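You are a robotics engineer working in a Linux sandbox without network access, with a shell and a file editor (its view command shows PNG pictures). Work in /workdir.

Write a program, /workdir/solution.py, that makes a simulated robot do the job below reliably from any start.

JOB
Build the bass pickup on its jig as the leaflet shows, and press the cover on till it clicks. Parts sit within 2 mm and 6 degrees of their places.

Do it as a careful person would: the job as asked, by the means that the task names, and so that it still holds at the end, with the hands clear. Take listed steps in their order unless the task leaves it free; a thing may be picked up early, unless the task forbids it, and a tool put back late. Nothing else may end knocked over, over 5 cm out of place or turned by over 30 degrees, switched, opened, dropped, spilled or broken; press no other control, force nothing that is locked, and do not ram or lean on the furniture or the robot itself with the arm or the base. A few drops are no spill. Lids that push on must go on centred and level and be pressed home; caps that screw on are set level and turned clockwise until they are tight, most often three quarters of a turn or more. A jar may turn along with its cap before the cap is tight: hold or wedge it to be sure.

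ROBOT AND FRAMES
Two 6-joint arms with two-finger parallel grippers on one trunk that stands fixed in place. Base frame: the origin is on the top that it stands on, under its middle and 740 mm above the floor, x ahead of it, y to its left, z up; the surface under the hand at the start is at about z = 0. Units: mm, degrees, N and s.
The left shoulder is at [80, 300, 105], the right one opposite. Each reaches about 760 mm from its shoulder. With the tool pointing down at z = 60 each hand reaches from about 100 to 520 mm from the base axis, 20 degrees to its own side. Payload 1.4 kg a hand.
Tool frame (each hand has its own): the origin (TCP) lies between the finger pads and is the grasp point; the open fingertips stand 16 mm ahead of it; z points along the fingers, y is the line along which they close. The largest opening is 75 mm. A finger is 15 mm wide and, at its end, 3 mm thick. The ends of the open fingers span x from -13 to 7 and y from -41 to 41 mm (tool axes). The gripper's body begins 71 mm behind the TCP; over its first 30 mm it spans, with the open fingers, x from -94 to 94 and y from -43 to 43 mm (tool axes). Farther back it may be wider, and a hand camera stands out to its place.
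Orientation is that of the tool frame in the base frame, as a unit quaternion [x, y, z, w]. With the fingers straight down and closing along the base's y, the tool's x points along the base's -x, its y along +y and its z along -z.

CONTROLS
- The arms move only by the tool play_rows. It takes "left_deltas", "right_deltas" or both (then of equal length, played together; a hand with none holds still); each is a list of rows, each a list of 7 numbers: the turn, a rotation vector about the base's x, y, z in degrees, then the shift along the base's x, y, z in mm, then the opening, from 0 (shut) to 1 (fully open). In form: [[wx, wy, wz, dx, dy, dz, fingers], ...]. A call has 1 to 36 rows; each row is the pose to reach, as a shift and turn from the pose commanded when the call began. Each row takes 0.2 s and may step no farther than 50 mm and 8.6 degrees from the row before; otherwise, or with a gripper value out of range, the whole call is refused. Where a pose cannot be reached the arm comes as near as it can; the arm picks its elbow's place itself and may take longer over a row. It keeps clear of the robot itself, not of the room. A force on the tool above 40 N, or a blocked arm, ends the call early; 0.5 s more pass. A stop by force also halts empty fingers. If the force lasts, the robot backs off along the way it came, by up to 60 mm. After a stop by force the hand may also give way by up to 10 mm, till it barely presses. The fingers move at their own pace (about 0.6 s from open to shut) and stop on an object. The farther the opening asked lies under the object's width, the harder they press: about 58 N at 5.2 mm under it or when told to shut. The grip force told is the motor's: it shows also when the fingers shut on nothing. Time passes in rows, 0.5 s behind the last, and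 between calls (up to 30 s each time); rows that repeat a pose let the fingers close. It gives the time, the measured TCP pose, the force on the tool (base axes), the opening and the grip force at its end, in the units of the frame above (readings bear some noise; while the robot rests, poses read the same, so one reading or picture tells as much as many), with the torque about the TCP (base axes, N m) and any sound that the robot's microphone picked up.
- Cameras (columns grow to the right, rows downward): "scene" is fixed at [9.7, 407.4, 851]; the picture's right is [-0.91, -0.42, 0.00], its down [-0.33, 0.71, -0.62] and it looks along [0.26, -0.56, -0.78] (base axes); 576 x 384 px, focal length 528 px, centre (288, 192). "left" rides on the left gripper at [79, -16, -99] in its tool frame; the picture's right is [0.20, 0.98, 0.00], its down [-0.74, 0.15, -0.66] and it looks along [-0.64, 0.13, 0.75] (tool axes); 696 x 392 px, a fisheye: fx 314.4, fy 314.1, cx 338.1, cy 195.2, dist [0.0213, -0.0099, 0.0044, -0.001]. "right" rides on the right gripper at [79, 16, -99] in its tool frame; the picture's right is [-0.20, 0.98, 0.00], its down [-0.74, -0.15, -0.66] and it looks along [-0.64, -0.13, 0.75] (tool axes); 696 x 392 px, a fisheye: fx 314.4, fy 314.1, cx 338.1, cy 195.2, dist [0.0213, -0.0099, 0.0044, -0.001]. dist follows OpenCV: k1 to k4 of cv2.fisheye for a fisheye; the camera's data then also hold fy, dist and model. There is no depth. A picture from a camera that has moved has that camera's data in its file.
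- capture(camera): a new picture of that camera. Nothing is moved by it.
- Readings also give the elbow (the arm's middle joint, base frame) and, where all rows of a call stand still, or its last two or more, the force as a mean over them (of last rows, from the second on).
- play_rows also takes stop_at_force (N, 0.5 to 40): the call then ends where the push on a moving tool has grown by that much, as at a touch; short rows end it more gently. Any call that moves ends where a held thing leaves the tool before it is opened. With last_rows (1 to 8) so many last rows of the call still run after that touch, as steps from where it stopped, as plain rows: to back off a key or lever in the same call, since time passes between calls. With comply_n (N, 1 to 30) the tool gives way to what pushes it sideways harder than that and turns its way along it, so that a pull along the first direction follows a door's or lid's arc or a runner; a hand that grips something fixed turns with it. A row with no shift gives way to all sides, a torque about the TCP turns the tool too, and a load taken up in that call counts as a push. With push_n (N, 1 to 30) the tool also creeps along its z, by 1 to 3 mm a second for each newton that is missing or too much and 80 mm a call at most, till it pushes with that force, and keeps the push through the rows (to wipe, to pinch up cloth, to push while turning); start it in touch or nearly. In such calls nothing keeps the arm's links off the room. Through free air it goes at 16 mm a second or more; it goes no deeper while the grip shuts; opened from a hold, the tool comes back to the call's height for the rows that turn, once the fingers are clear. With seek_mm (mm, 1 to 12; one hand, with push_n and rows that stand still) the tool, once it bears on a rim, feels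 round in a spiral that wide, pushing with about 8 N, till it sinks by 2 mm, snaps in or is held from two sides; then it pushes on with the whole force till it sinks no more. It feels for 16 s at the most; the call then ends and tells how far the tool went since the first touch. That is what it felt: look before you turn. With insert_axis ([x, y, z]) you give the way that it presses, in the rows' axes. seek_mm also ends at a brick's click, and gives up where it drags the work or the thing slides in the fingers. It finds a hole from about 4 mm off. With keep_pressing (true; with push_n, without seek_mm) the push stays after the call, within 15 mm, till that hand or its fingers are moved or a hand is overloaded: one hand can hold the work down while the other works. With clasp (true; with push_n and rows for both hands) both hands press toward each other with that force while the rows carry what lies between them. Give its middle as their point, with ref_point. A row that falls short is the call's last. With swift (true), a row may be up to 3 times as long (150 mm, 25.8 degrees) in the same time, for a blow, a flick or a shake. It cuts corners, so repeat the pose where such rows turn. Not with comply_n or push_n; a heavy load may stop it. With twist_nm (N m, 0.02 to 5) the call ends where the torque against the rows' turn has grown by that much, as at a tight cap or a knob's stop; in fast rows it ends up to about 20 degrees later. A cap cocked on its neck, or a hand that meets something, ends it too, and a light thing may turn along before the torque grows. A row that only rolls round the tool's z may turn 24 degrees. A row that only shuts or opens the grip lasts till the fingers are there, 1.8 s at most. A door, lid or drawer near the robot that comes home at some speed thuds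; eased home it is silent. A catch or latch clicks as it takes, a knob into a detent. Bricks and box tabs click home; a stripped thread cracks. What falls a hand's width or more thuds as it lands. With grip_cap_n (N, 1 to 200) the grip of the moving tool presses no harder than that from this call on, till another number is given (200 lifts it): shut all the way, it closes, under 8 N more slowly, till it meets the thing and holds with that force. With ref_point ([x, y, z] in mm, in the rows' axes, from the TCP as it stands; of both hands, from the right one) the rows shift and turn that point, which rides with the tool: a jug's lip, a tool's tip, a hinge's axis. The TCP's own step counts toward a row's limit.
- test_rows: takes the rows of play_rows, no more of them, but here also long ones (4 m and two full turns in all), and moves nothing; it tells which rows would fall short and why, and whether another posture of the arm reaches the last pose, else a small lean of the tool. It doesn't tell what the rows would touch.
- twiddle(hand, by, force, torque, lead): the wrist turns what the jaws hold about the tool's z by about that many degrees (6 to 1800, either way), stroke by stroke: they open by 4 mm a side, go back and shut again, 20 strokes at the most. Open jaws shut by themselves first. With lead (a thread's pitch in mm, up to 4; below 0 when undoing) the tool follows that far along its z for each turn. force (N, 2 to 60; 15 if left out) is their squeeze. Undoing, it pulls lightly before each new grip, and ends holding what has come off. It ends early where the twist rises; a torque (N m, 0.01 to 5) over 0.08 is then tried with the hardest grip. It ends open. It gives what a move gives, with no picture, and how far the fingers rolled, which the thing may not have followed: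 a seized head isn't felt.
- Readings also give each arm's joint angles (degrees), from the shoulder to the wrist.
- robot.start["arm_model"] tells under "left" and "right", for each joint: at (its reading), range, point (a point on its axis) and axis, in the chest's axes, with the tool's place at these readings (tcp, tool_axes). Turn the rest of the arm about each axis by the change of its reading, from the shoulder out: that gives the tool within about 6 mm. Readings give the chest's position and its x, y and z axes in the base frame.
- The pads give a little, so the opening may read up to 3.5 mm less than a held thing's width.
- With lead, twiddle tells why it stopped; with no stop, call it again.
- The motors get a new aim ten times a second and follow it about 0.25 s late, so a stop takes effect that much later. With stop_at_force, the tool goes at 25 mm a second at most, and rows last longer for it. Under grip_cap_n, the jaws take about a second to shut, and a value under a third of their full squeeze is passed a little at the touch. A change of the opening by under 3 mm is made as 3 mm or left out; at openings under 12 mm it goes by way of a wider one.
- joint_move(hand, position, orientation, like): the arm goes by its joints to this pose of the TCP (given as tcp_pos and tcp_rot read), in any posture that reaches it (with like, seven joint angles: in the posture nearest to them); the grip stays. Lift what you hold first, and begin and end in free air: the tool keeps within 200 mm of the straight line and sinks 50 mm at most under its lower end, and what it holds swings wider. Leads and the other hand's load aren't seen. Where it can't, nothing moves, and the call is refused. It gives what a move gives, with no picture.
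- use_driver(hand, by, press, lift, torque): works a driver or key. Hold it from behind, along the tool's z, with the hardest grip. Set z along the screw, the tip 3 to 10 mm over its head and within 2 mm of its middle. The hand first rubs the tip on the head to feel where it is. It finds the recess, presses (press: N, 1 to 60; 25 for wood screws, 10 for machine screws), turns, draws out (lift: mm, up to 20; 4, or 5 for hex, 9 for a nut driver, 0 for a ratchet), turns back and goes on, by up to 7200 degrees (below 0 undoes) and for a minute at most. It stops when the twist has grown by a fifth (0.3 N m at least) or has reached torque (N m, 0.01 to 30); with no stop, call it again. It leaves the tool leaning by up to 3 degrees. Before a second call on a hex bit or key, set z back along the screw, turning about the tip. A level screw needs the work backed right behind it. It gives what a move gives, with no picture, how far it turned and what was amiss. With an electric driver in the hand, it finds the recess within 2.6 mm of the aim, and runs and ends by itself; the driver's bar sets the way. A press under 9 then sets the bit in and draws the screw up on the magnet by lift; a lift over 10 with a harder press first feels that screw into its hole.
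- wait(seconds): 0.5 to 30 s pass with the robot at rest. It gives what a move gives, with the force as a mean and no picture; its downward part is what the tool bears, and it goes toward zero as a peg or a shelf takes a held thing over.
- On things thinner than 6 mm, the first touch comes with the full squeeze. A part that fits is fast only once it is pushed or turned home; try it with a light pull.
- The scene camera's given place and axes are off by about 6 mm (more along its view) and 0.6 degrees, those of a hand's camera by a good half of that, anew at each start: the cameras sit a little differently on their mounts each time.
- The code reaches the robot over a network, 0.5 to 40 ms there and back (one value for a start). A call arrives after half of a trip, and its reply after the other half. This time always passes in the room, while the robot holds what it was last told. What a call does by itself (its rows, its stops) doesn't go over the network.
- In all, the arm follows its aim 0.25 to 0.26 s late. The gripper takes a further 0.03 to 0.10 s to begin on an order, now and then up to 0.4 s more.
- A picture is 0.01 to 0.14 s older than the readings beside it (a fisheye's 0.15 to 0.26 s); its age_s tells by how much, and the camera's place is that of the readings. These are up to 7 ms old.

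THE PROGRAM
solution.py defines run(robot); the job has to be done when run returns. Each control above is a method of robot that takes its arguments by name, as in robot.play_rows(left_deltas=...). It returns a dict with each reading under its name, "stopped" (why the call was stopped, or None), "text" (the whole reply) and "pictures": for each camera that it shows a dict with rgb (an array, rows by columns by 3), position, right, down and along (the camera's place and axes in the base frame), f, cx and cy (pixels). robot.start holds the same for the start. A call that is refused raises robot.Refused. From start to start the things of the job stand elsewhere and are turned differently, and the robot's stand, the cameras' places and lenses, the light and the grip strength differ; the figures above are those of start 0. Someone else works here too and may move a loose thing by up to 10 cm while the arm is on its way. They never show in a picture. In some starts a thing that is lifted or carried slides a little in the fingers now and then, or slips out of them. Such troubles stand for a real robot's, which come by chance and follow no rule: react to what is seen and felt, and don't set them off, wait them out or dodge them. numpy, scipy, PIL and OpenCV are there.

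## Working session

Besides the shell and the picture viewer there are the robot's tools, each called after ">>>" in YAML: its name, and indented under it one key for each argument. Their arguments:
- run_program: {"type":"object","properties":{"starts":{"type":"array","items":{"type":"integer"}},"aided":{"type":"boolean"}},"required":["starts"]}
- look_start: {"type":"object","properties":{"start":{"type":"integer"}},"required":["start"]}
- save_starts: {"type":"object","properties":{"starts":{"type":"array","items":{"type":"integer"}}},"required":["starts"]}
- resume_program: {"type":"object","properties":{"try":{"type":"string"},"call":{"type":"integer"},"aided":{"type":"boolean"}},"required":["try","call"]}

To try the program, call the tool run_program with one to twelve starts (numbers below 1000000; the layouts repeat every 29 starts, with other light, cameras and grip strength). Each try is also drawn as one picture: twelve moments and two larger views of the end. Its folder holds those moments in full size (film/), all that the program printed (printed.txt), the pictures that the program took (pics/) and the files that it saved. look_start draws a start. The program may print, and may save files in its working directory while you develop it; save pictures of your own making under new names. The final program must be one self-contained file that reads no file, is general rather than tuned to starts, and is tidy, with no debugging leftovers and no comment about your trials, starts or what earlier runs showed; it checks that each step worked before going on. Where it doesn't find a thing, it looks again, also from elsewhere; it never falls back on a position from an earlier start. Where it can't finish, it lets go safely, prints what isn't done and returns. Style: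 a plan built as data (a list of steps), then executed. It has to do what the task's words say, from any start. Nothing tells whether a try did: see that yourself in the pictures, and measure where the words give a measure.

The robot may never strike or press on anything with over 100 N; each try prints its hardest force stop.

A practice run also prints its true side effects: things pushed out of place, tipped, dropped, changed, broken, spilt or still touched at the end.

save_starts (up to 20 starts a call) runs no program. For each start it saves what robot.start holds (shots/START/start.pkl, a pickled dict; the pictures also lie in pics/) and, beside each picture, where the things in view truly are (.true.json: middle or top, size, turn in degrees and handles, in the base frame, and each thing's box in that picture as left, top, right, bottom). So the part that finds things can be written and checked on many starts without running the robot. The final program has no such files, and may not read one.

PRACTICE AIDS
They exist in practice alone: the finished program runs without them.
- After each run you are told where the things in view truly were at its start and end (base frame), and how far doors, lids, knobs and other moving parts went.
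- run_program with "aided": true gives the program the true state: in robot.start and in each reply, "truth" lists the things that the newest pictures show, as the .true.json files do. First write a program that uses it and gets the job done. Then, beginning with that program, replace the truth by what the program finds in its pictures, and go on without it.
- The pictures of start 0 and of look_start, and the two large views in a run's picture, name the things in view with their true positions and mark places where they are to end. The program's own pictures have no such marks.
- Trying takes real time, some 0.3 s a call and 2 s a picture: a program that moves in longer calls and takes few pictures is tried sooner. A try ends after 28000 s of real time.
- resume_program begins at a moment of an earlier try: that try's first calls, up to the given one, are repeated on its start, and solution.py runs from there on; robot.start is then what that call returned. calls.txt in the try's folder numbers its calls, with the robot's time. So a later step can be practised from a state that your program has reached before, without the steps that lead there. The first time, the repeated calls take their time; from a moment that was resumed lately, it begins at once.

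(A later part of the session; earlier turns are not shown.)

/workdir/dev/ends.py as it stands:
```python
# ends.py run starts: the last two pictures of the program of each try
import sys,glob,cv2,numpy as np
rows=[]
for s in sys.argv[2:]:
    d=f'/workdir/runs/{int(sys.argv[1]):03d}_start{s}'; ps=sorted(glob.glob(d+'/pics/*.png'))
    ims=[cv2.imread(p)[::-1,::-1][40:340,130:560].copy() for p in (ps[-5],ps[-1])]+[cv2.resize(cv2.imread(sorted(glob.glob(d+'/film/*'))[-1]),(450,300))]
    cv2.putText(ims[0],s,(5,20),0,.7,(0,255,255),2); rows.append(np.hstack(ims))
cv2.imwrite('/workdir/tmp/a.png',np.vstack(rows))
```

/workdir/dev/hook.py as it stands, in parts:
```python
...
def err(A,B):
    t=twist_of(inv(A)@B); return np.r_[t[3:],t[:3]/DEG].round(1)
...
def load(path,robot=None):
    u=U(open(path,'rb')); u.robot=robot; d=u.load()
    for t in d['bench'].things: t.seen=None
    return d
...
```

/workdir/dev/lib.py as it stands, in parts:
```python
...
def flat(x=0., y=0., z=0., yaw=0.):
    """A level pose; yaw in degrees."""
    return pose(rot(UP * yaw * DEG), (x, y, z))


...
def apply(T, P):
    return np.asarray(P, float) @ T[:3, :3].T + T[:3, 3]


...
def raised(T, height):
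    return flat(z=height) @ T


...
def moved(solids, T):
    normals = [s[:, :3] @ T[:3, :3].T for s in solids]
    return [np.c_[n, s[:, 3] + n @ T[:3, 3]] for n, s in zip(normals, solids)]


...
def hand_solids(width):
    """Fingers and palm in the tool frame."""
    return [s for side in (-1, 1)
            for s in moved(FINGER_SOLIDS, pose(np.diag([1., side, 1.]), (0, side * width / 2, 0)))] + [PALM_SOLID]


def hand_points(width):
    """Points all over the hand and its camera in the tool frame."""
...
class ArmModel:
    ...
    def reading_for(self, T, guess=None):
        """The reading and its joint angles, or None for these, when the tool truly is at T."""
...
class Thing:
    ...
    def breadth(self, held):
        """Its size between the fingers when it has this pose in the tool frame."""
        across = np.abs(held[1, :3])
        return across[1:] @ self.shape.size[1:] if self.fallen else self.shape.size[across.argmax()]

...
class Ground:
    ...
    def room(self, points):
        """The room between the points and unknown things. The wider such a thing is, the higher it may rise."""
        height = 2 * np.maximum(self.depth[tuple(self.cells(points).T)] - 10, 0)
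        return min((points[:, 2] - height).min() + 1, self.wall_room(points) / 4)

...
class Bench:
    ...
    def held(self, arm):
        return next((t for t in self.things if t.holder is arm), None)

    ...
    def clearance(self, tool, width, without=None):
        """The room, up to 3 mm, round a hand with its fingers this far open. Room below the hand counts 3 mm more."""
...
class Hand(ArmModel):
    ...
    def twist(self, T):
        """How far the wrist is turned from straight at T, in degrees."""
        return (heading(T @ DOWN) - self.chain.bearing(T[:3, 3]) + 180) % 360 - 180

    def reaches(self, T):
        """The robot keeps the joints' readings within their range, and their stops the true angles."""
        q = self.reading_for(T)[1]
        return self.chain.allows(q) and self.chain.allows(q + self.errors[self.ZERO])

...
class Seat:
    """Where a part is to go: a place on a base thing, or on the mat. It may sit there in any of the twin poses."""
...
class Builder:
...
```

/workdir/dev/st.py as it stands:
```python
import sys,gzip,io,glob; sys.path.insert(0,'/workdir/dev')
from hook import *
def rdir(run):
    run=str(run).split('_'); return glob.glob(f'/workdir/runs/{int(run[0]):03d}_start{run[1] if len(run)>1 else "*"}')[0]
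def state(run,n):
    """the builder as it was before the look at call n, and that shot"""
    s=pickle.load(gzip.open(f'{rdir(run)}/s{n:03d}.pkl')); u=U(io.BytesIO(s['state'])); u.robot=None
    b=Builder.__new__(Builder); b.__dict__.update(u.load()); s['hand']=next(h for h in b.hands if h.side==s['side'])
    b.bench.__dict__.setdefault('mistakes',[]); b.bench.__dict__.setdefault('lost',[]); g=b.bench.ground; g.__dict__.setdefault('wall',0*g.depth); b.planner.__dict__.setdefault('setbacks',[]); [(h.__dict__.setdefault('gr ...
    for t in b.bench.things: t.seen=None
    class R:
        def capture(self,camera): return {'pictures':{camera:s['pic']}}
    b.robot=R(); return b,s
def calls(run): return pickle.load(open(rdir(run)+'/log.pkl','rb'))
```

>>> run_program:
  starts: [133,136,134,113,114,115,116,117,118,119,120,121]
  aided: true

```text
start 133: the program ran to its end; ended at 722 s after 594 calls; force stops 0; side effects: none; picture: runs/032_start133/film.png
truly, at the start (base frame, mm): brass base plate middle [312.0, 389.0, 9.0], turned -101.0 degrees; alnico bar middle [234.0, 397.0, 8.0], turned -87.0 degrees; wound coil middle [156.0, 100.0, 6.0], turned 15.0 degrees; wound coil middle [306.0, 45.0, 6.0], turned -21.0 degrees; pole piece middle [128.0, 268.0, 11.0], turned 163.0 degrees; pole piece middle [392.0, -6.0, 11.0], turned 178.0 degrees; pole piece middle [301.0, -19.0, 11.0], turned 160.0 degrees; pole piece middle [131.0, 159.0, 11.0], turned -38.0 degrees; pole piece middle [391.0, 101.0, 11.0], turned 90.0 degrees; pole piece middle [237.0, 293.0, 5.0], turned -177.0 degrees; pole piece middle [26.0, 104.0, 11.0], turned -57.0 degrees; pole piece middle [116.0, 28.0, 11.0], turned 71.0 degrees; pickup cover middle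 [329.0, 227.0, 11.0], turned 26.0 degrees; bridge leaflet middle [542.0, -330.0, 133.0], turned -90.0 degrees; bridge bar middle [338.0, -195.0, 5.0], turned -90.0 degrees; pickup leaflet middle [542.0, 200.0, 133.0], turned -90.0 degrees
truly, at the end (base frame, mm): brass base plate middle [228.0, 200.0, 29.0], turned 90.0 degrees; wound coil middle [244.0, 200.0, 35.0], turned 90.0 degrees; wound coil middle [213.0, 200.0, 35.0], turned -90.0 degrees; pole piece middle [244.0, 190.0, 34.0], turned 46.0 degrees; pole piece middle [213.0, 209.0, 34.0], turned -109.0 degrees; pole piece middle [214.0, 190.0, 34.0], turned -156.0 degrees; pole piece middle [243.0, 171.0, 34.0], turned -29.0 degrees; pole piece middle [243.0, 209.0, 34.0], turned 108.0 degrees; pole piece middle [213.0, 228.0, 34.0], turned 40.0 degrees; pole piece middle [214.0, 171.0, 34.0], turned -54.0 degrees; pole piece middle [243.0, 228.0, 34.0], turned 125.0 degrees; pickup cover middle [228.0, 200.0, 33.0], turned -90.0 degrees; red bass body middle [283.0, -474.0, 32.0], turned -90.0 degrees; bridge bar middle [338.0, -195.0, 5.0], turned -90.0 degrees; brass saddle middle [218.0, -135.0, 8.0], turned -79.0 degrees; bridge leaflet middle [542.0, -330.0, 133.0], turned -90.0 degrees
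594 The pickup is built and its cover has clicked.

start 136: the program ran to its end; ended at 716 s after 656 calls; force stops 0; side effects: none; picture: runs/032_start136/film.png
truly, at the start (base frame, mm): brass base plate middle [245.0, 461.0, 26.0], turned -82.0 degrees; alnico bar middle [308.0, 435.0, 18.0], turned -90.0 degrees; wound coil middle [461.0, 287.0, 6.0], turned -75.0 degrees; wound coil middle [377.0, 14.0, 6.0], turned -32.0 degrees; pole piece middle [371.0, 350.0, 11.0], turned 130.0 degrees; pole piece middle [275.0, 150.0, 11.0], turned 148.0 degrees; pole piece middle [198.0, 357.0, 11.0], turned 109.0 degrees; pole piece middle [125.0, 122.0, 11.0], turned -80.0 degrees; pole piece middle [160.0, 305.0, 11.0], turned 37.0 degrees; pole piece middle [75.0, 61.0, 11.0], turned -5.0 degrees; pole piece middle [266.0, 321.0, 20.0], turned -144.0 degrees; pole piece middle [121.0, 203.0, 11.0], turned -29.0 degrees; pickup cover middle [358.0, 151.0, 11.0], turned 43.0 degrees; red bass body middle [333.0, -424.0, 32.0], turned -90.0 degrees; bridge leaflet middle [592.0, -280.0, 133.0], turned -90.0 degrees; bridge bar middle [388.0, -145.0, 5.0], turned -90.0 degrees
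truly, at the end (base frame, mm): brass base plate middle [278.0, 250.0, 29.0], turned -90.0 degrees; wound coil middle [263.0, 250.0, 35.0], turned -90.0 degrees; wound coil middle [292.0, 250.0, 35.0], turned -90.0 degrees; pole piece middle [293.0, 222.0, 34.0], turned 110.0 degrees; pole piece middle [263.0, 222.0, 34.0], turned 169.0 degrees; pole piece middle [262.0, 279.0, 34.0], turned 47.0 degrees; pole piece middle [293.0, 260.0, 34.0], turned -12.0 degrees; pole piece middle [263.0, 241.0, 34.0], turned -37.0 degrees; pole piece middle [293.0, 279.0, 34.0], turned 37.0 degrees; pole piece middle [263.0, 259.0, 34.0], turned -147.0 degrees; pole piece middle [293.0, 241.0, 34.0], turned -48.0 degrees; pickup cover middle [278.0, 250.0, 33.0], turned -90.0 degrees; red bass body middle [333.0, -424.0, 32.0], turned -90.0 degrees; brass saddle middle [268.0, -145.0, 8.0], turned -94.0 degrees; brass saddle middle [208.0, -85.0, 8.0], turned -99.0 degrees; brass saddle middle [268.0, -85.0, 8.0], turned -79.0 degrees
656 The pickup is built and its cover has clicked.

start 134: the program ran to its end; ended at 1124 s after 971 calls; force stops 0; side effects: none; picture: runs/032_start134/film.png
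truly, at the start (base frame, mm): brass base plate middle [247.0, 212.0, 19.0], turned 120.0 degrees; alnico bar middle [336.0, 141.0, 8.0], turned -98.0 degrees; wound coil middle [126.0, -139.0, 6.0], turned -75.0 degrees; wound coil middle [386.0, -222.0, 6.0], turned 33.0 degrees; pole piece middle [162.0, -31.0, 11.0], turned -46.0 degrees; pole piece middle [374.0, -299.0, 11.0], turned -176.0 degrees; pole piece middle [256.0, -5.0, 11.0], turned 56.0 degrees; pole piece middle [166.0, -335.0, 11.0], turned 22.0 degrees; pole piece middle [400.0, 55.0, 11.0], turned 167.0 degrees; pole piece middle [257.0, -71.0, 11.0], turned 105.0 degrees; pole piece middle [220.0, -80.0, 11.0], turned -162.0 degrees; pole piece middle [291.0, 0.0, 20.0], turned 145.0 degrees; pickup cover middle [424.0, -1.0, 11.0], turned -174.0 degrees; knurled post nut middle [398.0, -385.0, 5.0], turned 90.0 degrees; knurled post nut middle [458.0, -385.0, 5.0], turned 90.0 degrees; brass saddle middle [318.0, -385.0, 8.0], turned -79.0 degrees
truly, at the end (base frame, mm): brass base plate middle [328.0, -50.0, 29.0], turned -90.0 degrees; alnico bar middle [328.0, -50.0, 26.0], turned 90.0 degrees; wound coil middle [343.0, -50.0, 35.0], turned -90.0 degrees; wound coil middle [313.0, -50.0, 35.0], turned 90.0 degrees; pole piece middle [343.0, -59.0, 34.0], turned -69.0 degrees; pole piece middle [313.0, -59.0, 34.0], turned 34.0 degrees; pole piece middle [343.0, -21.0, 34.0], turned 72.0 degrees; pole piece middle [343.0, -78.0, 34.0], turned 61.0 degrees; pole piece middle [313.0, -78.0, 34.0], turned 101.0 degrees; pole piece middle [313.0, -21.0, 34.0], turned -165.0 degrees; pole piece middle [313.0, -40.0, 34.0], turned 143.0 degrees; pickup cover middle [328.0, -50.0, 33.0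], turned -89.0 degrees; brass saddle middle [258.0, -445.0, 8.0], turned -84.0 degrees; brass saddle middle [258.0, -385.0, 8.0], turned -99.0 degrees; brass saddle middle [318.0, -445.0, 8.0], turned -94.0 degrees; brass saddle middle [318.0, -385.0, 8.0], turned -79.0 degrees
971 The pickup is built and its cover has clicked.

start 113: the program ran to its end; ended at 634 s after 552 calls; force stops 0; side effects: none; picture: runs/032_start113/film.png
truly, at the start (base frame, mm): brass base plate middle [211.0, 54.0, 23.0], turned 113.0 degrees; alnico bar middle [330.0, 343.0, 8.0], turned -85.0 degrees; wound coil middle [195.0, -48.0, 6.0], turned -62.0 degrees; wound coil middle [219.0, 63.0, 6.0], turned -5.0 degrees; pole piece middle [401.0, 222.0, 11.0], turned 73.0 degrees; pole piece middle [414.0, 14.0, 11.0], turned -176.0 degrees; pole piece middle [237.0, 239.0, 11.0], turned -116.0 degrees; pole piece middle [146.0, 192.0, 11.0], turned -147.0 degrees; pole piece middle [251.0, -136.0, 11.0], turned -119.0 degrees; pole piece middle [401.0, 81.0, 11.0], turned -99.0 degrees; pole piece middle [427.0, -74.0, 11.0], turned 141.0 degrees; pole piece middle [197.0, 203.0, 11.0], turned -103.0 degrees; pickup cover middle [458.0, 416.0, 11.0], turned 60.0 degrees; bridge bar middle [438.0, -245.0, 5.0], turned -90.0 degrees; brass saddle middle [318.0, -245.0, 8.0], turned -94.0 degrees; knurled post nut middle [398.0, -185.0, 5.0], turned 90.0 degrees
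truly, at the end (base frame, mm): brass base plate middle [328.0, 150.0, 29.0], turned 90.0 degrees; wound coil middle [313.0, 150.0, 35.0], turned -90.0 degrees; pole piece middle [313.0, 141.0, 34.0], turned 55.0 degrees; pole piece middle [343.0, 122.0, 34.0], turned 163.0 degrees; pole piece middle [313.0, 160.0, 34.0], turned -133.0 degrees; pole piece middle [343.0, 141.0, 34.0], turned -163.0 degrees; pole piece middle [343.0, 179.0, 34.0], turned -179.0 degrees; pole piece middle [313.0, 122.0, 34.0], turned -110.0 degrees; pole piece middle [343.0, 160.0, 34.0], turned 169.0 degrees; pole piece middle [313.0, 179.0, 34.0], turned -82.0 degrees; pickup cover middle [328.0, 150.0, 33.0], turned -90.0 degrees; brass saddle middle [258.0, -245.0, 8.0], turned -84.0 degrees; red bass body middle [383.0, -524.0, 32.0], turned -90.0 degrees; brass saddle middle [318.0, -245.0, 8.0], turned -94.0 degrees; brass saddle middle [258.0, -185.0, 8.0], turned -99.0 degrees; brass saddle middle [318.0, -185.0, 8.0], turned -79.0 degrees
552 The pickup is built and its cover has clicked.

start 114: the program ran to its end; ended at 697 s after 567 calls; force stops 0; side effects: none; picture: runs/032_start114/film.png
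truly, at the start (base frame, mm): brass base plate middle [273.0, 91.0, 24.0], turned -21.0 degrees; alnico bar middle [358.0, 135.0, 18.0], turned -90.0 degrees; wound coil middle [142.0, -105.0, 6.0], turned 158.0 degrees; wound coil middle [469.0, -212.0, 6.0], turned -83.0 degrees; pole piece middle [310.0, -158.0, 11.0], turned 116.0 degrees; pole piece middle [232.0, -27.0, 11.0], turned -86.0 degrees; pole piece middle [354.0, -182.0, 11.0], turned -160.0 degrees; pole piece middle [291.0, -74.0, 20.0], turned -124.0 degrees; pole piece middle [447.0, 27.0, 11.0], turned 143.0 degrees; pole piece middle [155.0, -13.0, 11.0], turned 136.0 degrees; pole piece middle [213.0, -55.0, 11.0], turned 108.0 degrees; pole piece middle [402.0, -145.0, 11.0], turned -81.0 degrees; pickup cover middle [444.0, 232.0, 11.0], turned -149.0 degrees; knurled post nut middle [398.0, -385.0, 5.0], turned 90.0 degrees; knurled post nut middle [458.0, -385.0, 5.0], turned 90.0 degrees; brass saddle middle [318.0, -385.0, 8.0], turned -79.0 degrees
truly, at the end (base frame, mm): brass base plate middle [328.0, -50.0, 29.0], turned -90.0 degrees; wound coil middle [313.0, -50.0, 35.0], turned -90.0 degrees; wound coil middle [343.0, -50.0, 35.0], turned -90.0 degrees; pole piece middle [313.0, -59.0, 34.0], turned 84.0 degrees; pole piece middle [313.0, -40.0, 34.0], turned -98.0 degrees; pole piece middle [343.0, -59.0, 34.0], turned -134.0 degrees; pole piece middle [313.0, -21.0, 34.0], turned -119.0 degrees; pole piece middle [343.0, -40.0, 34.0], turned -78.0 degrees; pole piece middle [343.0, -21.0, 34.0], turned 106.0 degrees; pole piece middle [313.0, -79.0, 34.0], turned 90.0 degrees; pole piece middle [343.0, -78.0, 34.0], turned -66.0 degrees; pickup cover middle [328.0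, -50.0, 33.0], turned 90.0 degrees; brass saddle middle [258.0, -445.0, 8.0], turned -84.0 degrees; brass saddle middle [258.0, -385.0, 8.0], turned -99.0 degrees; brass saddle middle [318.0, -445.0, 8.0], turned -94.0 degrees; brass saddle middle [318.0, -385.0, 8.0], turned -79.0 degrees
567 The pickup is built and its cover has clicked.

start 115: the program ran to its end; ended at 644 s after 548 calls; force stops 0; side effects: none; picture: runs/032_start115/film.png
truly, at the start (base frame, mm): brass base plate middle [398.0, 49.0, 15.0], turned -176.0 degrees; alnico bar middle [358.0, 135.0, 18.0], turned -90.0 degrees; wound coil middle [189.0, -129.0, 6.0], turned -34.0 degrees; wound coil middle [198.0, -32.0, 6.0], turned 3.0 degrees; pole piece middle [504.0, -140.0, 11.0], turned -86.0 degrees; pole piece middle [410.0, -149.0, 11.0], turned 25.0 degrees; pole piece middle [443.0, -54.0, 11.0], turned -26.0 degrees; pole piece middle [227.0, -72.0, 11.0], turned 100.0 degrees; pole piece middle [474.0, -197.0, 11.0], turned 97.0 degrees; pole piece middle [400.0, -225.0, 11.0], turned -32.0 degrees; pole piece middle [361.0, -166.0, 11.0], turned -57.0 degrees; pole piece middle [119.0, -139.0, 11.0], turned -56.0 degrees; pickup cover middle [128.0, 83.0, 11.0], turned -98.0 degrees; knurled post nut middle [398.0, -385.0, 5.0], turned 90.0 degrees; knurled post nut middle [458.0, -385.0, 5.0], turned 90.0 degrees; brass saddle middle [318.0, -385.0, 8.0], turned -79.0 degrees
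truly, at the end (base frame, mm): brass base plate middle [328.0, -50.0, 29.0], turned 90.0 degrees; alnico bar middle [329.0, -50.0, 26.0], turned -89.0 degrees; wound coil middle [313.0, -50.0, 35.0], turned 90.0 degrees; wound coil middle [344.0, -50.0, 35.0], turned 90.0 degrees; pole piece middle [313.0, -40.0, 34.0], turned 34.0 degrees; pole piece middle [344.0, -60.0, 34.0], turned -111.0 degrees; pole piece middle [344.0, -41.0, 34.0], turned 86.0 degrees; pole piece middle [313.0, -79.0, 34.0], turned 86.0 degrees; pole piece middle [344.0, -79.0, 34.0], turned -33.0 degrees; pole piece middle [313.0, -60.0, 34.0], turned -85.0 degrees; pickup cover middle [328.0, -50.0, 33.0], turned -90.0 degrees; brass saddle middle [258.0, -445.0, 8.0], turned -84.0 degrees; brass saddle middle [258.0, -385.0, 8.0], turned -99.0 degrees; brass saddle middle [318.0, -445.0, 8.0], turned -94.0 degrees; brass saddle middle [318.0, -385.0, 8.0], turned -79.0 degrees; knurled post nut middle [398.0, -385.0, 5.0], turned 90.0 degrees
548 The pickup is built and its cover has clicked.

start 116: the program ran to its end; ended at 702 s after 576 calls; force stops 0; side effects: none; picture: runs/032_start116/film.png
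truly, at the start (base frame, mm): brass base plate middle [246.0, 12.0, 15.0], turned -169.0 degrees; alnico bar middle [358.0, 151.0, 18.0], turned -91.0 degrees; wound coil middle [107.0, -56.0, 6.0], turned -55.0 degrees; wound coil middle [172.0, -227.0, 6.0], turned 179.0 degrees; pole piece middle [346.0, -345.0, 11.0], turned -29.0 degrees; pole piece middle [490.0, -22.0, 11.0], turned 120.0 degrees; pole piece middle [292.0, -137.0, 11.0], turned 124.0 degrees; pole piece middle [405.0, -265.0, 11.0], turned 37.0 degrees; pole piece middle [448.0, -141.0, 11.0], turned 33.0 degrees; pole piece middle [475.0, 72.0, 11.0], turned -123.0 degrees; pole piece middle [394.0, -106.0, 11.0], turned 8.0 degrees; pole piece middle [360.0, -68.0, 20.0], turned 128.0 degrees; pickup cover middle [483.0, 166.0, 11.0], turned -74.0 degrees; knurled post nut middle [398.0, -385.0, 5.0], turned 90.0 degrees; knurled post nut middle [458.0, -385.0, 5.0], turned 90.0 degrees; brass saddle middle [318.0, -385.0, 8.0], turned -79.0 degrees
truly, at the end (base frame, mm): brass base plate middle [328.0, -50.0, 29.0], turned -90.0 degrees; wound coil middle [313.0, -50.0, 35.0], turned -90.0 degrees; wound coil middle [343.0, -50.0, 35.0], turned -90.0 degrees; pole piece middle [343.0, -78.0, 34.0], turned 25.0 degrees; pole piece middle [313.0, -21.0, 34.0], turned 143.0 degrees; pole piece middle [313.0, -78.0, 34.0], turned 132.0 degrees; pole piece middle [343.0, -59.0, 34.0], turned 74.0 degrees; pole piece middle [343.0, -21.0, 34.0], turned 46.0 degrees; pole piece middle [343.0, -40.0, 34.0], turned -19.0 degrees; pole piece middle [313.0, -40.0, 34.0], turned 28.0 degrees; pole piece middle [313.0, -59.0, 34.0], turned 128.0 degrees; pickup cover middle [328.0, -50.0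, 33.0], turned -90.0 degrees; brass saddle middle [258.0, -445.0, 8.0], turned -84.0 degrees; brass saddle middle [258.0, -385.0, 8.0], turned -99.0 degrees; brass saddle middle [318.0, -445.0, 8.0], turned -94.0 degrees; brass saddle middle [318.0, -385.0, 8.0], turned -79.0 degrees
576 The pickup is built and its cover has clicked.

start 117: the program ran to its end; ended at 667 s after 587 calls; force stops 0; side effects: none; picture: runs/032_start117/film.png
truly, at the start (base frame, mm): brass base plate middle [210.0, -174.0, 19.0], turned -84.0 degrees; alnico bar middle [358.0, 35.0, 18.0], turned -90.0 degrees; wound coil middle [185.0, -193.0, 6.0], turned -4.0 degrees; wound coil middle [414.0, -186.0, 6.0], turned 156.0 degrees; pole piece middle [389.0, -362.0, 11.0], turned 153.0 degrees; pole piece middle [457.0, -71.0, 11.0], turned 144.0 degrees; pole piece middle [420.0, -21.0, 11.0], turned 159.0 degrees; pole piece middle [354.0, -257.0, 11.0], turned 114.0 degrees; pole piece middle [385.0, -236.0, 11.0], turned -27.0 degrees; pole piece middle [276.0, -228.0, 11.0], turned -128.0 degrees; pole piece middle [342.0, -322.0, 11.0], turned -151.0 degrees; pole piece middle [268.0, -194.0, 11.0], turned -6.0 degrees; pickup cover middle [302.0, 157.0, 11.0], turned 22.0 degrees; knurled post nut middle [398.0, -485.0, 5.0], turned 90.0 degrees; knurled post nut middle [458.0, -485.0, 5.0], turned 90.0 degrees; brass saddle middle [318.0, -485.0, 8.0], turned -79.0 degrees
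truly, at the end (base frame, mm): brass base plate middle [328.0, -150.0, 29.0], turned -90.0 degrees; pole piece middle [343.0, -178.0, 34.0], turned -172.0 degrees; pole piece middle [343.0, -121.0, 34.0], turned 66.0 degrees; pole piece middle [343.0, -140.0, 34.0], turned 70.0 degrees; pole piece middle [313.0, -178.0, 34.0], turned 139.0 degrees; pole piece middle [313.0, -159.0, 34.0], turned -11.0 degrees; pole piece middle [313.0, -140.0, 34.0], turned -106.0 degrees; pole piece middle [343.0, -159.0, 34.0], turned -123.0 degrees; pole piece middle [313.0, -121.0, 34.0], turned -14.0 degrees; pickup cover middle [328.0, -150.0, 33.0], turned -90.0 degrees; brass saddle middle [258.0, -485.0, 8.0], turned -99.0 degrees; brass saddle middle [258.0, -545.0, 8.0], turned -84.0 degrees; brass saddle middle [318.0, -485.0, 8.0], turned -79.0 degrees; brass saddle middle [318.0, -545.0, 8.0], turned -94.0 degrees; knurled post nut middle [398.0, -485.0, 5.0], turned 90.0 degrees; bridge bar middle [438.0, -545.0, 5.0], turned -90.0 degrees
587 The pickup is built and its cover has clicked.

start 118: the program ran to its end; ended at 693 s after 576 calls; force stops 0; side effects: none; picture: runs/032_start118/film.png
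truly, at the start (base frame, mm): brass base plate middle [179.0, 120.0, 19.0], turned 45.0 degrees; alnico bar middle [285.0, 197.0, 8.0], turned -81.0 degrees; wound coil middle [335.0, -4.0, 6.0], turned 95.0 degrees; wound coil middle [452.0, -30.0, 6.0], turned 79.0 degrees; pole piece middle [431.0, -295.0, 11.0], turned 164.0 degrees; pole piece middle [414.0, 56.0, 11.0], turned 173.0 degrees; pole piece middle [396.0, -276.0, 11.0], turned 176.0 degrees; pole piece middle [468.0, -151.0, 11.0], turned -56.0 degrees; pole piece middle [411.0, 10.0, 11.0], turned -145.0 degrees; pole piece middle [383.0, -157.0, 11.0], turned -1.0 degrees; pickup cover middle [373.0, 255.0, 11.0], turned 70.0 degrees; knurled post nut middle [408.0, -335.0, 5.0], turned 90.0 degrees; knurled post nut middle [348.0, -335.0, 5.0], turned 90.0 degrees; bridge bar middle [388.0, -395.0, 5.0], turned -90.0 degrees; brass saddle middle [268.0, -335.0, 8.0], turned -79.0 degrees; brass saddle middle [268.0, -395.0, 8.0], turned -94.0 degrees
truly, at the end (base frame, mm): brass base plate middle [278.0, 0.0, 29.0], turned 90.0 degrees; wound coil middle [263.0, 0.0, 35.0], turned 90.0 degrees; wound coil middle [293.0, 0.0, 35.0], turned 90.0 degrees; pole piece middle [263.0, -29.0, 34.0], turned 68.0 degrees; pole piece middle [293.0, -10.0, 34.0], turned -144.0 degrees; pole piece middle [293.0, 28.0, 34.0], turned 175.0 degrees; pole piece middle [263.0, 9.0, 34.0], turned 146.0 degrees; pole piece middle [293.0, 9.0, 34.0], turned -135.0 degrees; pole piece middle [293.0, -29.0, 34.0], turned -107.0 degrees; pole piece middle [263.0, -10.0, 34.0], turned -128.0 degrees; pole piece middle [263.0, 29.0, 34.0], turned 30.0 degrees; pickup cover middle [278.0, 0.0, 33.0], turned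 -91.0 degrees; brass saddle middle [208.0, -395.0, 8.0], turned -84.0 degrees; brass saddle middle [268.0, -395.0, 8.0], turned -94.0 degrees; brass saddle middle [208.0, -335.0, 8.0], turned -99.0 degrees; brass saddle middle [268.0, -335.0, 8.0], turned -79.0 degrees
576 The pickup is built and its cover has clicked.

start 119: the program ran to its end; ended at 671 s after 571 calls; force stops 0; side effects: none; picture: runs/032_start119/film.png
truly, at the start (base frame, mm): brass base plate middle [215.0, 24.0, 9.0], turned 99.0 degrees; alnico bar middle [358.0, 235.0, 18.0], turned -90.0 degrees; wound coil middle [164.0, -171.0, 6.0], turned 55.0 degrees; wound coil middle [382.0, -147.0, 6.0], turned 113.0 degrees; pole piece middle [428.0, -49.0, 11.0], turned -61.0 degrees; pole piece middle [469.0, -196.0, 11.0], turned -49.0 degrees; pole piece middle [360.0, 155.0, 11.0], turned 42.0 degrees; pole piece middle [514.0, -95.0, 11.0], turned 54.0 degrees; pole piece middle [401.0, 22.0, 11.0], turned -26.0 degrees; pole piece middle [440.0, -109.0, 11.0], turned -63.0 degrees; pickup cover middle [459.0, 111.0, 11.0], turned 70.0 degrees; knurled post nut middle [398.0, -285.0, 5.0], turned 90.0 degrees; knurled post nut middle [458.0, -285.0, 5.0], turned 90.0 degrees; bridge bar middle [438.0, -345.0, 5.0], turned -90.0 degrees; brass saddle middle [318.0, -285.0, 8.0], turned -79.0 degrees; brass saddle middle [318.0, -345.0, 8.0], turned -94.0 degrees
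truly, at the end (base frame, mm): brass base plate middle [328.0, 50.0, 29.0], turned 90.0 degrees; wound coil middle [343.0, 50.0, 35.0], turned 90.0 degrees; wound coil middle [313.0, 50.0, 35.0], turned 90.0 degrees; pole piece middle [313.0, 78.0, 34.0], turned -33.0 degrees; pole piece middle [343.0, 79.0, 34.0], turned -128.0 degrees; pole piece middle [313.0, 60.0, 34.0], turned 145.0 degrees; pole piece middle [313.0, 41.0, 34.0], turned 13.0 degrees; pole piece middle [343.0, 41.0, 34.0], turned -11.0 degrees; pole piece middle [313.0, 22.0, 34.0], turned -78.0 degrees; pole piece middle [343.0, 60.0, 34.0], turned -40.0 degrees; pole piece middle [343.0, 22.0, 34.0], turned -91.0 degrees; pickup cover middle [328.0, 50.0, 33.0], turned 90.0 degrees; brass saddle middle [258.0, -345.0, 8.0], turned -84.0 degrees; brass saddle middle [318.0, -345.0, 8.0], turned -94.0 degrees; brass saddle middle [258.0, -285.0, 8.0], turned -99.0 degrees; brass saddle middle [318.0, -285.0, 8.0], turned -79.0 degrees
571 The pickup is built and its cover has clicked.

start 120: the program ran to its end; ended at 704 s after 605 calls; force stops 0; side effects: none; picture: runs/032_start120/film.png
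truly, at the start (base frame, mm): brass base plate middle [435.0, 204.0, 9.0], turned -35.0 degrees; alnico bar middle [358.0, 135.0, 18.0], turned -90.0 degrees; wound coil middle [180.0, -7.0, 6.0], turned 143.0 degrees; wound coil middle [148.0, -92.0, 6.0], turned -21.0 degrees; pole piece middle [374.0, -253.0, 11.0], turned -55.0 degrees; pole piece middle [555.0, -262.0, 11.0], turned 10.0 degrees; pole piece middle [479.0, -1.0, 11.0], turned -131.0 degrees; pole piece middle [397.0, -78.0, 11.0], turned -46.0 degrees; pole piece middle [435.0, -175.0, 11.0], turned -7.0 degrees; pole piece middle [225.0, -281.0, 11.0], turned 83.0 degrees; pole piece middle [481.0, -272.0, 11.0], turned 97.0 degrees; pickup cover middle [455.0, 77.0, 11.0], turned 160.0 degrees; knurled post nut middle [398.0, -385.0, 5.0], turned 90.0 degrees; knurled post nut middle [458.0, -385.0, 5.0], turned 90.0 degrees; brass saddle middle [318.0, -385.0, 8.0], turned -79.0 degrees; bridge bar middle [438.0, -445.0, 5.0], turned -90.0 degrees
truly, at the end (base frame, mm): brass base plate middle [328.0, -50.0, 29.0], turned -90.0 degrees; wound coil middle [313.0, -50.0, 35.0], turned 90.0 degrees; wound coil middle [343.0, -50.0, 35.0], turned 90.0 degrees; pole piece middle [313.0, -78.0, 34.0], turned -49.0 degrees; pole piece middle [343.0, -21.0, 34.0], turned -12.0 degrees; pole piece middle [343.0, -78.0, 34.0], turned 61.0 degrees; pole piece middle [313.0, -40.0, 34.0], turned -118.0 degrees; pole piece middle [313.0, -59.0, 34.0], turned -32.0 degrees; pole piece middle [312.0, -21.0, 34.0], turned 32.0 degrees; pole piece middle [343.0, -40.0, 34.0], turned 131.0 degrees; pole piece middle [343.0, -59.0, 34.0], turned 124.0 degrees; pickup cover middle [328.0, -50.0,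 33.0], turned 90.0 degrees; brass saddle middle [258.0, -445.0, 8.0], turned -84.0 degrees; brass saddle middle [258.0, -385.0, 8.0], turned -99.0 degrees; brass saddle middle [318.0, -445.0, 8.0], turned -94.0 degrees; brass saddle middle [318.0, -385.0, 8.0], turned -79.0 degrees
605 The pickup is built and its cover has clicked.

start 121: the program ran to its end; ended at 787 s after 656 calls; force stops 0; side effects: none; picture: runs/032_start121/film.png
truly, at the start (base frame, mm): brass base plate middle [191.0, -44.0, 9.0], turned -74.0 degrees; alnico bar middle [358.0, 235.0, 18.0], turned -90.0 degrees; wound coil middle [90.0, -47.0, 6.0], turned 90.0 degrees; wound coil middle [441.0, -128.0, 6.0], turned 59.0 degrees; pole piece middle [497.0, 165.0, 11.0], turned -129.0 degrees; pole piece middle [242.0, 146.0, 11.0], turned -58.0 degrees; pole piece middle [399.0, 112.0, 11.0], turned -57.0 degrees; pole piece middle [415.0, 215.0, 11.0], turned -88.0 degrees; pole piece middle [302.0, -8.0, 20.0], turned 162.0 degrees; pole piece middle [297.0, 30.0, 20.0], turned 80.0 degrees; pole piece middle [115.0, -167.0, 11.0], turned 133.0 degrees; pole piece middle [318.0, -247.0, 11.0], turned -61.0 degrees; pickup cover middle [434.0, 6.0, 11.0], turned 117.0 degrees; knurled post nut middle [398.0, -285.0, 5.0], turned 90.0 degrees; knurled post nut middle [458.0, -285.0, 5.0], turned 90.0 degrees; bridge bar middle [438.0, -345.0, 5.0], turned -90.0 degrees
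truly, at the end (base frame, mm): brass base plate middle [328.0, 50.0, 29.0], turned -90.0 degrees; wound coil middle [313.0, 50.0, 35.0], turned 90.0 degrees; wound coil middle [343.0, 50.0, 35.0], turned 90.0 degrees; pole piece middle [343.0, 40.0, 34.0], turned -93.0 degrees; pole piece middle [313.0, 78.0, 34.0], turned -55.0 degrees; pole piece middle [313.0, 59.0, 34.0], turned -75.0 degrees; pole piece middle [343.0, 21.0, 34.0], turned -114.0 degrees; pole piece middle [313.0, 21.0, 34.0], turned 158.0 degrees; pole piece middle [313.0, 40.0, 34.0], turned 91.0 degrees; pole piece middle [343.0, 78.0, 34.0], turned 58.0 degrees; pole piece middle [343.0, 59.0, 34.0], turned -19.0 degrees; pickup cover middle [328.0, 50.0, 33.0], turned 90.0 degrees; brass saddle middle [258.0, -345.0, 8.0], turned -84.0 degrees; brass saddle middle [318.0, -345.0, 8.0], turned -94.0 degrees; brass saddle middle [258.0, -285.0, 8.0], turned -99.0 degrees; brass saddle middle [318.0, -285.0, 8.0], turned -79.0 degrees
656 The pickup is built and its cover has clicked.
```

```bash
cd /workdir; python3 dev/rep.py 32; python3 dev/ends.py 32 134 115 2>&1 | tail -1
```

```text
032_start113  [38] [38] baL295+ baL276+ coL291+ coL379+ [195] poL411+ poL355+ poL192+ poL174+ poL461+ poL144+ poL530+ poL482+ [502] coL416+ snap@13.7 DONE 552c 708s
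032_start114  [38] poR316~ [71] baL293t21+ baL336+ coR206+ coR411+ [213] poR299+ poR316+ poR280+ poR283+ poR367+ poR309+ poL470+ poR297+ [512] coL384+ snap@13.0 DONE 567c 751s
032_start115  [38] [38] baL434t6+ baL352+ coR284+ coR198+ [191] poR319+ poR443+ poR266+ poR372+ poR342+ poR464+ poR153+ poR420+ [490] coR370+ snap@15.9 DONE 548c 706s
032_start116  [38] poR376~ [75] baR357t5+ baL326+ coR241+ coR130+ [225] poR280+ poR299+ poR383+ poR508+ poR417+ poL466+ poR346+ poR291+ [520] coL434+ snap@15.8 DONE 576c 735s
032_start117  [38] [38] baR184t9+ baR439+ coR361+ coR154 <172 coil can't be set down as it is held.>~ coR268+ [231] poR222+ poR216+ poR319+ poR286+ poR447+ poR445+ poR272+ poR325+ [533] coL290+ snap@12.2 DONE 587c 737s
032_start118  [36] [36] baR438t10+ baL242+ coL405+ coR472+ [205] poR255+ poL451+ poL425+ poR349+ poR429+ poR222+ poR332+ poR365+ [515] coL310+ snap@16.0 DONE 576c 750s
032_start119  [38] [38] baL322+ baL313+ coR366+ coL486+ [183] poL447+ poL341+ poL239+ poR453+ poR434+ poR507+ poR287+ poR432+ [516] coL449+ snap@14.6 DONE 571c 724s
032_start120  [38] poR365~ [77] baL378+ baL334+ coL334+ coR211+ [241] poR295+ poR385+ poR496+ poR377+ poR300+ poR149+ poR405+ poR479+ [542] coL450+ snap@14.7 DONE 605c 749s
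032_start121  [38] poL355~ poR370~ [113] baR280+ baL296+ coR407 <194 coil isn't where it was.> coL351+ coR411+ [265] poR347+ poL300+ poL381+ poL233+ poL356+ poL449+ poR252+ poR137+ [588] coL470+ snap@22.1 DONE 656c 831s
032_start133  [36] [36] baL259+ baL191+ coL225+ coL355+ [190] poL161+ poL73+ poL384+ poL283+ poL207+ poL401+ poL452+ poL171t90~ poR331t90 <496 pole piece isn't where it was.> poL303+ [541] coL274+ snap@19.6 DONE 594c 842s
032_start134  [38] poR372~ [70] baL203t9 <88 base plate can't be set down as it is held.>~ baL176 <129 base plate can't be set down as it is held.>~ baL264 <167 left arm stopped held thing left tool; comma> baL263 <197 base plate can't be set down as it is held.>~ baL175 <233 base plate can't be set down as it is held.>~ baL267 <271 base plate can't be set down as it is held.>~ baL176 <310 base plate can't be set down as it is held.>~ baL265 <349 base plate can't be set down as it is held.>~ baL175+ baL314~ baL301+ coR325+ coR170+ [558] poR295+ poR349+ poR306+ poR266+ poR485+ poR284+ poR304+ poR102+ [874] coR463+ snap@19.9 DONE 971c 1172s
032_start136  [36] poL199~ [72] baL241+ baL277~ baL302+ coL393+ coL418+ [304] poL254+ poL92+ poL295+ poL143+ poL308+ poL108+ poL183+ poL235+ [604] coL324+ snap@15.5 DONE 656c 849s
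```

View /workdir/tmp/a.png

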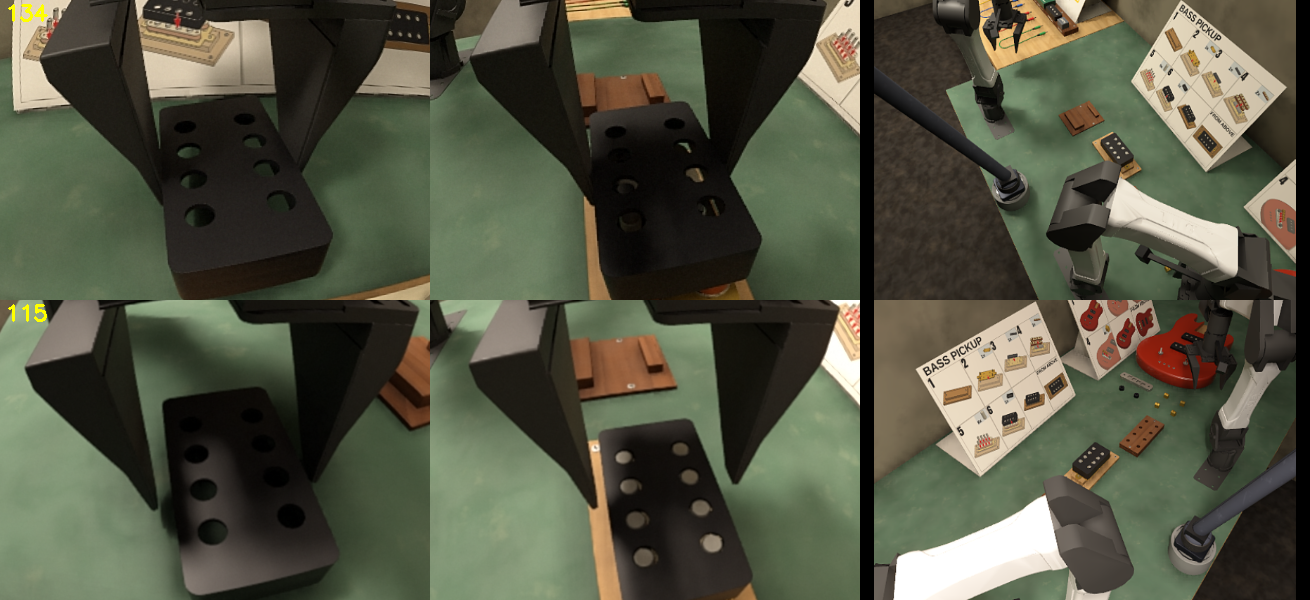

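```bash
cd /workdir; awk '$1>=70 && $1<=135' runs/032_start134/dev.txt | grep -v " look \| lower " | cut -c1-170;  grep -A3 "held w" runs/032_start134/dev.txt | awk '$1<400 && $1>135' | grep "held w\|TEST" | cut -c1-150; grep -B3 "can't be set" runs/032_start117/dev.txt | cut -c1-150
```

```text
70 STEP 2 fit ('base plate',) t97.4
73 TAKE base plate [242. 210.  12.] t9 left r203 grip [ 0.  0. 16.] [  0.   0. 180.] 68.5
88   held w 54.6 [ 0.7 -0.2  0.3  0.1  0.7  0. ]
88 PRINT Trying again: the base plate can't be set down as it is held.
88 RECOVER t123.3
89 PUT base plate on [156. 152.]
111 TAKE base plate [156. 152.   1.] t1 left r176 grip [ 0.  0. 16.] [  0.   0. 180.] 68.5
129   held w 54.6 [ 0.1 -0.2 -0.3 -0.3  0.1 -0.2]
129 PRINT Trying again: the base plate can't be set down as it is held.
129 RECOVER t167.5
130 PUT base plate on [164.  56.]
197   held w 54.6 [-0.6  0.2 -0.3  0.1 -0.3 -0.1]
233   held w 54.6 [-1.  -0.1 -0.4 -0.5  1.1  0.4]
271   held w 54.6 [ 0.4  0.  -0.1 -0.4 -0.7 -0.2]
272   TEST 4 row 3, 4 (row 3: joint 6 at its end (1 is at the shoulder); short by 22.0 mm and 161.0 deg
310   held w 54.6 [ 0.3 -0.1 -0.5 -0.3  0.5 -0.2]
349   held w 54.6 [ 0.9  0.  -0.3  0.  -0.9 -0.1]
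350   TEST 4 row 3, 4 (row 3: joint 6 at its end (1 is at the shoulder); short by 21.0 mm and 161.0 deg
390   held w 54.6 [ 1.5 -0.  -0.3  0.2 -0.5  0. ]
169   look r 0.5s st98 po100 ji95 ra100 po86 po94 co96
172   look r 0.4s st98 ba46? po100 ji92 ra100 *co85
172   held w 18.6 [ 0.3 -0.4 -0.   0.2  0.  -0.1]
172 PRINT Trying again: the coil can't be set down as it is held.
```

```bash
cd /workdir; cat > tmp/l.py <<'E'
import sys; sys.path.insert(0,'dev')
from st import *
np.set_printoptions(precision=1,suppress=True,linewidth=200)
def show(run,n,base,place):
    b=Builder.__new__(Builder); b.__dict__.update(load(f'{rdir(run)}/r{n}.pkl'))
    h=next(h for h in b.hands if b.bench.held(h)); t=b.bench.held(h); seat=Seat(t.kind,b.work[base],place)
    for twin in seat.twins:
        low=seat.at(seat.rest)@twin@inv(t.T); high=raised(low,seat.entry+6-seat.rest)
        qs=[h.reading_for(T)[1] for T in(low,high)]
        print(run,n,'twist',round(h.twist(low)),h.reaches(low),h.reaches(high),round(b.bench.clearance(low,t.breadth(t.T)+6,t),1),[q/DEG for q in qs if q is not None],h.errors[h.ZERO]/DEG)
    L=calls(run); print([(k,L[k-1][0],L[k-1][2]['text'][:60]) for k in range(n-2,n+1) if L[k-1][0]=='test_rows'])
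for n in(88,129,197,233,310): show('32_134',n,'jig',flat(z=20.2))
show('32_117',172,'base plate',flat(0,-15,9.1))
E
python3 tmp/l.py
```

```text
32_134 88 twist -37 True False 3.0 [array([ 55.6,  51.9,  48.9,  80.2,  90.2, -33.7]), array([ 55.5,  52.2,  45.5,  83.4,  90.2, -33.8])] [ 0.2  0.8  0.6 -1.7 -0.9 -0.9]
32_134 88 twist 143 False False 3.0 [array([ 48.1,  31.9,  83.4,  64.4,  89.1, 138.8]), array([ 48. ,  31.3,  81.3,  67.1,  89.1, 138.7])] [ 0.2  0.8  0.6 -1.7 -0.9 -0.9]
[]
32_134 129 twist -37 True False 3.0 [array([ 55.4,  51.3,  49.7,  79.9,  89.6, -33.8]), array([ 55.3,  51.6,  46.3,  83. ,  89.6, -33.8])] [ 0.2  0.6  0.3 -1.8 -0.9 -0.9]
32_134 129 twist 143 False False 3.0 [array([ 48.5,  32.2,  82.4,  65.3,  89.7, 139.4]), array([ 48.5,  31.7,  80.3,  68. ,  89.7, 139.3])] [ 0.2  0.6  0.3 -1.8 -0.9 -0.9]
[]
32_134 197 twist 143 False False 3.0 [array([ 48.3,  32.3,  82.4,  65.3,  89.4, 139. ]), array([ 48.2,  31.8,  80.3,  68. ,  89.4, 139. ])] [ 0.1  0.5  0.4 -1.8 -0.9 -1. ]
32_134 197 twist -37 True False 3.0 [array([ 55.5,  51.4,  49.7,  79.8,  90.1, -33.7]), array([ 55.5,  51.7,  46.2,  83. ,  90.1, -33.8])] [ 0.1  0.5  0.4 -1.8 -0.9 -1. ]
[]
32_134 233 twist -37 True False 3.0 [array([ 55.4,  52.5,  47.9,  81.4,  90. , -34.2]), array([ 55.4,  52.8,  44.4,  84.7,  90. , -34.2])] [ 0.1  0.6  0.5 -1.8 -0.9 -1. ]
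32_134 233 twist 143 False False 3.0 [array([ 48.4,  31.8,  83.6,  63.9,  89.2, 138.8]), array([ 48.3,  31.2,  81.5,  66.6,  89.2, 138.7])] [ 0.1  0.6  0.5 -1.8 -0.9 -1. ]
[]
32_134 310 twist -37 True False 3.0 [array([ 55.4,  52. ,  48.5,  80.6,  90.1, -33.5]), array([ 55.4,  52.3,  45. ,  83.9,  90.1, -33.6])] [ 0.1  0.6  0.5 -1.8 -0.9 -1. ]
32_134 310 twist 143 False False 3.0 [array([ 48.3,  32. ,  82.9,  64.9,  89.4, 139.4]), array([ 48.3,  31.5,  80.8,  67.6,  89.4, 139.3])] [ 0.1  0.6  0.5 -1.8 -0.9 -1. ]
[]
32_117 172 twist -116 True True -0.3 [array([ 19.4,  10.7, 111.1,  60.3,  88. , 107.5]), array([ 19.4,   9.8, 108.6,  63.7,  88. , 107.5])] [-0.9  0.3  0.3 -2.9  2.  -0.5]
32_117 172 twist 64 True True 0.2 [array([ 33.4,  18.5, 101.1,  63.3,  88.6, -58.5]), array([ 33.3,  17.7,  98.6,  66.6,  88.6, -58.5])] [-0.9  0.3  0.3 -2.9  2.  -0.5]
[]
```

```bash
cd /workdir; cat > tmp/l.py <<'E'
import sys; sys.path.insert(0,'dev')
from st import *
np.set_printoptions(precision=1,suppress=True,linewidth=200)
def show(run,n,base,place):
    b=Builder.__new__(Builder); b.__dict__.update(load(f'{rdir(run)}/r{n}.pkl'))
    h=next(h for h in b.hands if b.bench.held(h)); t=b.bench.held(h); seat=Seat(t.kind,b.work[base],place)
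    for twin in seat.twins:
        low=seat.at(seat.rest)@twin@inv(t.T); tool=raised(low,3); w=t.breadth(t.T)+6
        points, solids = apply(tool, hand_points(w)), moved(hand_solids(w), tool)
        print(run,round(h.twist(low)),h.reaches(low),b.bench.ground.room(points),[(o.kind.name,round(min(gap(points,o.solids),gap(o.points,solids)),1)) for o in b.bench.things if o is not t and min(gap(points,o.solids),gap(o.points,solids))<4], [err(b.work[base].T,o.T) for o in b.bench.things if o.built])
show('32_117',172,'base plate',flat(0,-15,9.1))
show('29_28',99,'base plate',flat(z=2.3))
E
python3 tmp/l.py; grep "TAKE coil" runs/032_start117/dev.txt; grep -h "can't be set" runs/02[1-9]*/dev.txt runs/03*/dev.txt | cut -d' ' -f5-7 | sort | uniq -c
```

```text
32_117 -116 True 3.0 [('coil', np.float64(-0.3))] [array([-0.2, -3.3,  2.4,  0.2, -0.8, -3.2]), array([0., 0., 0., 0., 0., 0.]), array([  0.5,  11.6,   9.3,  -0.9,  -0.6, 177.2])]
32_117 64 True 3.0 [('coil', np.float64(0.2))] [array([-0.2, -3.3,  2.4,  0.2, -0.8, -3.2]), array([0., 0., 0., 0., 0., 0.]), array([  0.5,  11.6,   9.3,  -0.9,  -0.6, 177.2])]
29_28 144 False 3.0 [('base plate', np.float64(0.3)), ('jig', np.float64(3.4))] [array([0., 0., 0., 0., 0., 0.])]
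29_28 -37 True 3.0 [('base plate', np.float64(0.3)), ('jig', np.float64(3.4))] [array([0., 0., 0., 0., 0., 0.])]
122 TAKE coil [ 407. -200.    6.] t0 right r361 grip [ 0.  0. 18.] [  0.   0. 180.] 32.0
160 TAKE coil [ 177. -200.    6.] t0 right r154 grip [ 0.  0. 18.] [  0.   0. 180.] 32.0
195 TAKE coil [213. -80.   6.] t0 right r268 grip [ 0.  0. 18.] [  0.   0. 180.] 32.0
      2 the bar can't
      7 the base plate
      2 the coil can't
      1 the cover can't
      3 the fallen bar
```

```bash
cd /workdir; awk '$1>=150 && $1<=215' runs/032_start117/dev.txt | cut -c1-150; cat > tmp/l.py <<'E'
import sys; sys.path.insert(0,'dev')
from st import *
np.set_printoptions(precision=1,suppress=True,linewidth=200)
import re
for p in sorted(glob.glob(rdir('32_117')+'/s*.pkl')):
    n=int(p[-7:-4])
    if 150<n<235:
        b,s=state('32_117',n); print(n,err(b.work['jig'].T,b.work['base plate'].T),end='; ')
E
python3 tmp/l.py
```

```text
154   lower [0 0] 0.1,0.5,11.0/1 0.2,0.2,9.9/2 0.3,0.1,8.6/2 0.3,0.4,5.9/1 0.5,-0.1,3.1/1 0.5,-0.1,0.1/2 0.5,-0.2,-0.0/5 0.6,-0.2,-0.1/9 0.6,-0.2,-0.3
158   look r 0.5s st93 ba93 ba98 co93 ji96 po100 po92 co100
158   SEATED True 0.93 [-0.3  0.3 -0.   0.4 -0.1  0. ] [([313.0, -150.0, 35.0], -90.0, 0)]
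158 STEP 5 fit ('second coil',) t192.9
160 TAKE coil [ 177. -200.    6.] t0 right r154 grip [ 0.  0. 18.] [  0.   0. 180.] 32.0
162   look r 0.3s st98 ba84 co100 po100 ji94 po94 ra100 po91 po94 co100
169   look r 0.5s st98 po100 ji95 ra100 po86 po94 co96
172   look r 0.4s st98 ba46? po100 ji92 ra100 *co85
172   held w 18.6 [ 0.3 -0.4 -0.   0.2  0.  -0.1]
172 PRINT Trying again: the coil can't be set down as it is held.
172 RECOVER t208.0
173 PUT coil on [212. -80.]
175   look r 0.5s ba79 co100 ji97 po97 po98 po93 po86 *co83
187   lower [0 0] 0.8,0.8,10.3/1 -0.3,0.9,8.0/1 -0.7,0.9,4.8/1 0.4,0.6,3.6/1 0.5,0.8,3.5/1 0.5,0.8,3.5/1 -0.2,-0.6,1.4/-0 -0.0,-0.7,0.4/0 0.3,-0.7,0.3
193   look r 0.4s st98 ba77 co100 ji96 po95 po92 po92 po87 co100
195 TAKE coil [213. -80.   6.] t0 right r268 grip [ 0.  0. 18.] [  0.   0. 180.] 32.0
197   look r 0.6s st98 ba76 co100 ji97 po94 po94 po100 po93 po90 co100
204   look r 0.4s st100 ba68 co100 ji95 po94 po96 co96
207   look r 0.7s ba80 co100 ji98 po95 po98 po93 po92 *co84
207   held w 18.6 [ 0.1 -0.3  1.3  0.1 -0.2  0.1]
208 PUT coil on base plate
210   look r 0.5s st95 ba68 co80 ji97 po98 po91 *co91
213   lower [0 0] 0.2,-0.3,16.5/1 -0.8,-0.0,13.6/1 F 0.2
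214   look r 0.4s st93 ba96 co99 ji94 po98 po94 *co88
158 [-0.1 -0.2 20.2 -0.3 -0.2 -0.1]; 162 [-0.  -0.3 20.2 -0.3 -0.2 -0.1]; 169 [ 0.1  2.8 20.3 -0.9  0.6  2.7]; 172 [ 0.1  2.9 20.3 -0.9  0.6  2.7]; 175 [ 0.1  2.9 20.3 -0.9  0.6  2.7]; 193 [ 0.3  0.4 20.4 -2.3  0.5 -0.7]; 197 [ 0.3  0.6 20.5 -2.1  0.3 -0.5]; 204 [ 0.3  0.6 20.5 -2.   0.3 -0.4]; 207 [ 0.2  0.5 20.4 -2.1  0.3 -0.4]; 210 [ 0.3  0.5 20.4 -2.2  0.3 -0.5]; 214 [ 0.2  0.6 20.5 -2.2  0.  -0.1]; 231 [ 0.1 -0.7 20.3 -2.  -0.4 -0.3]; 
```

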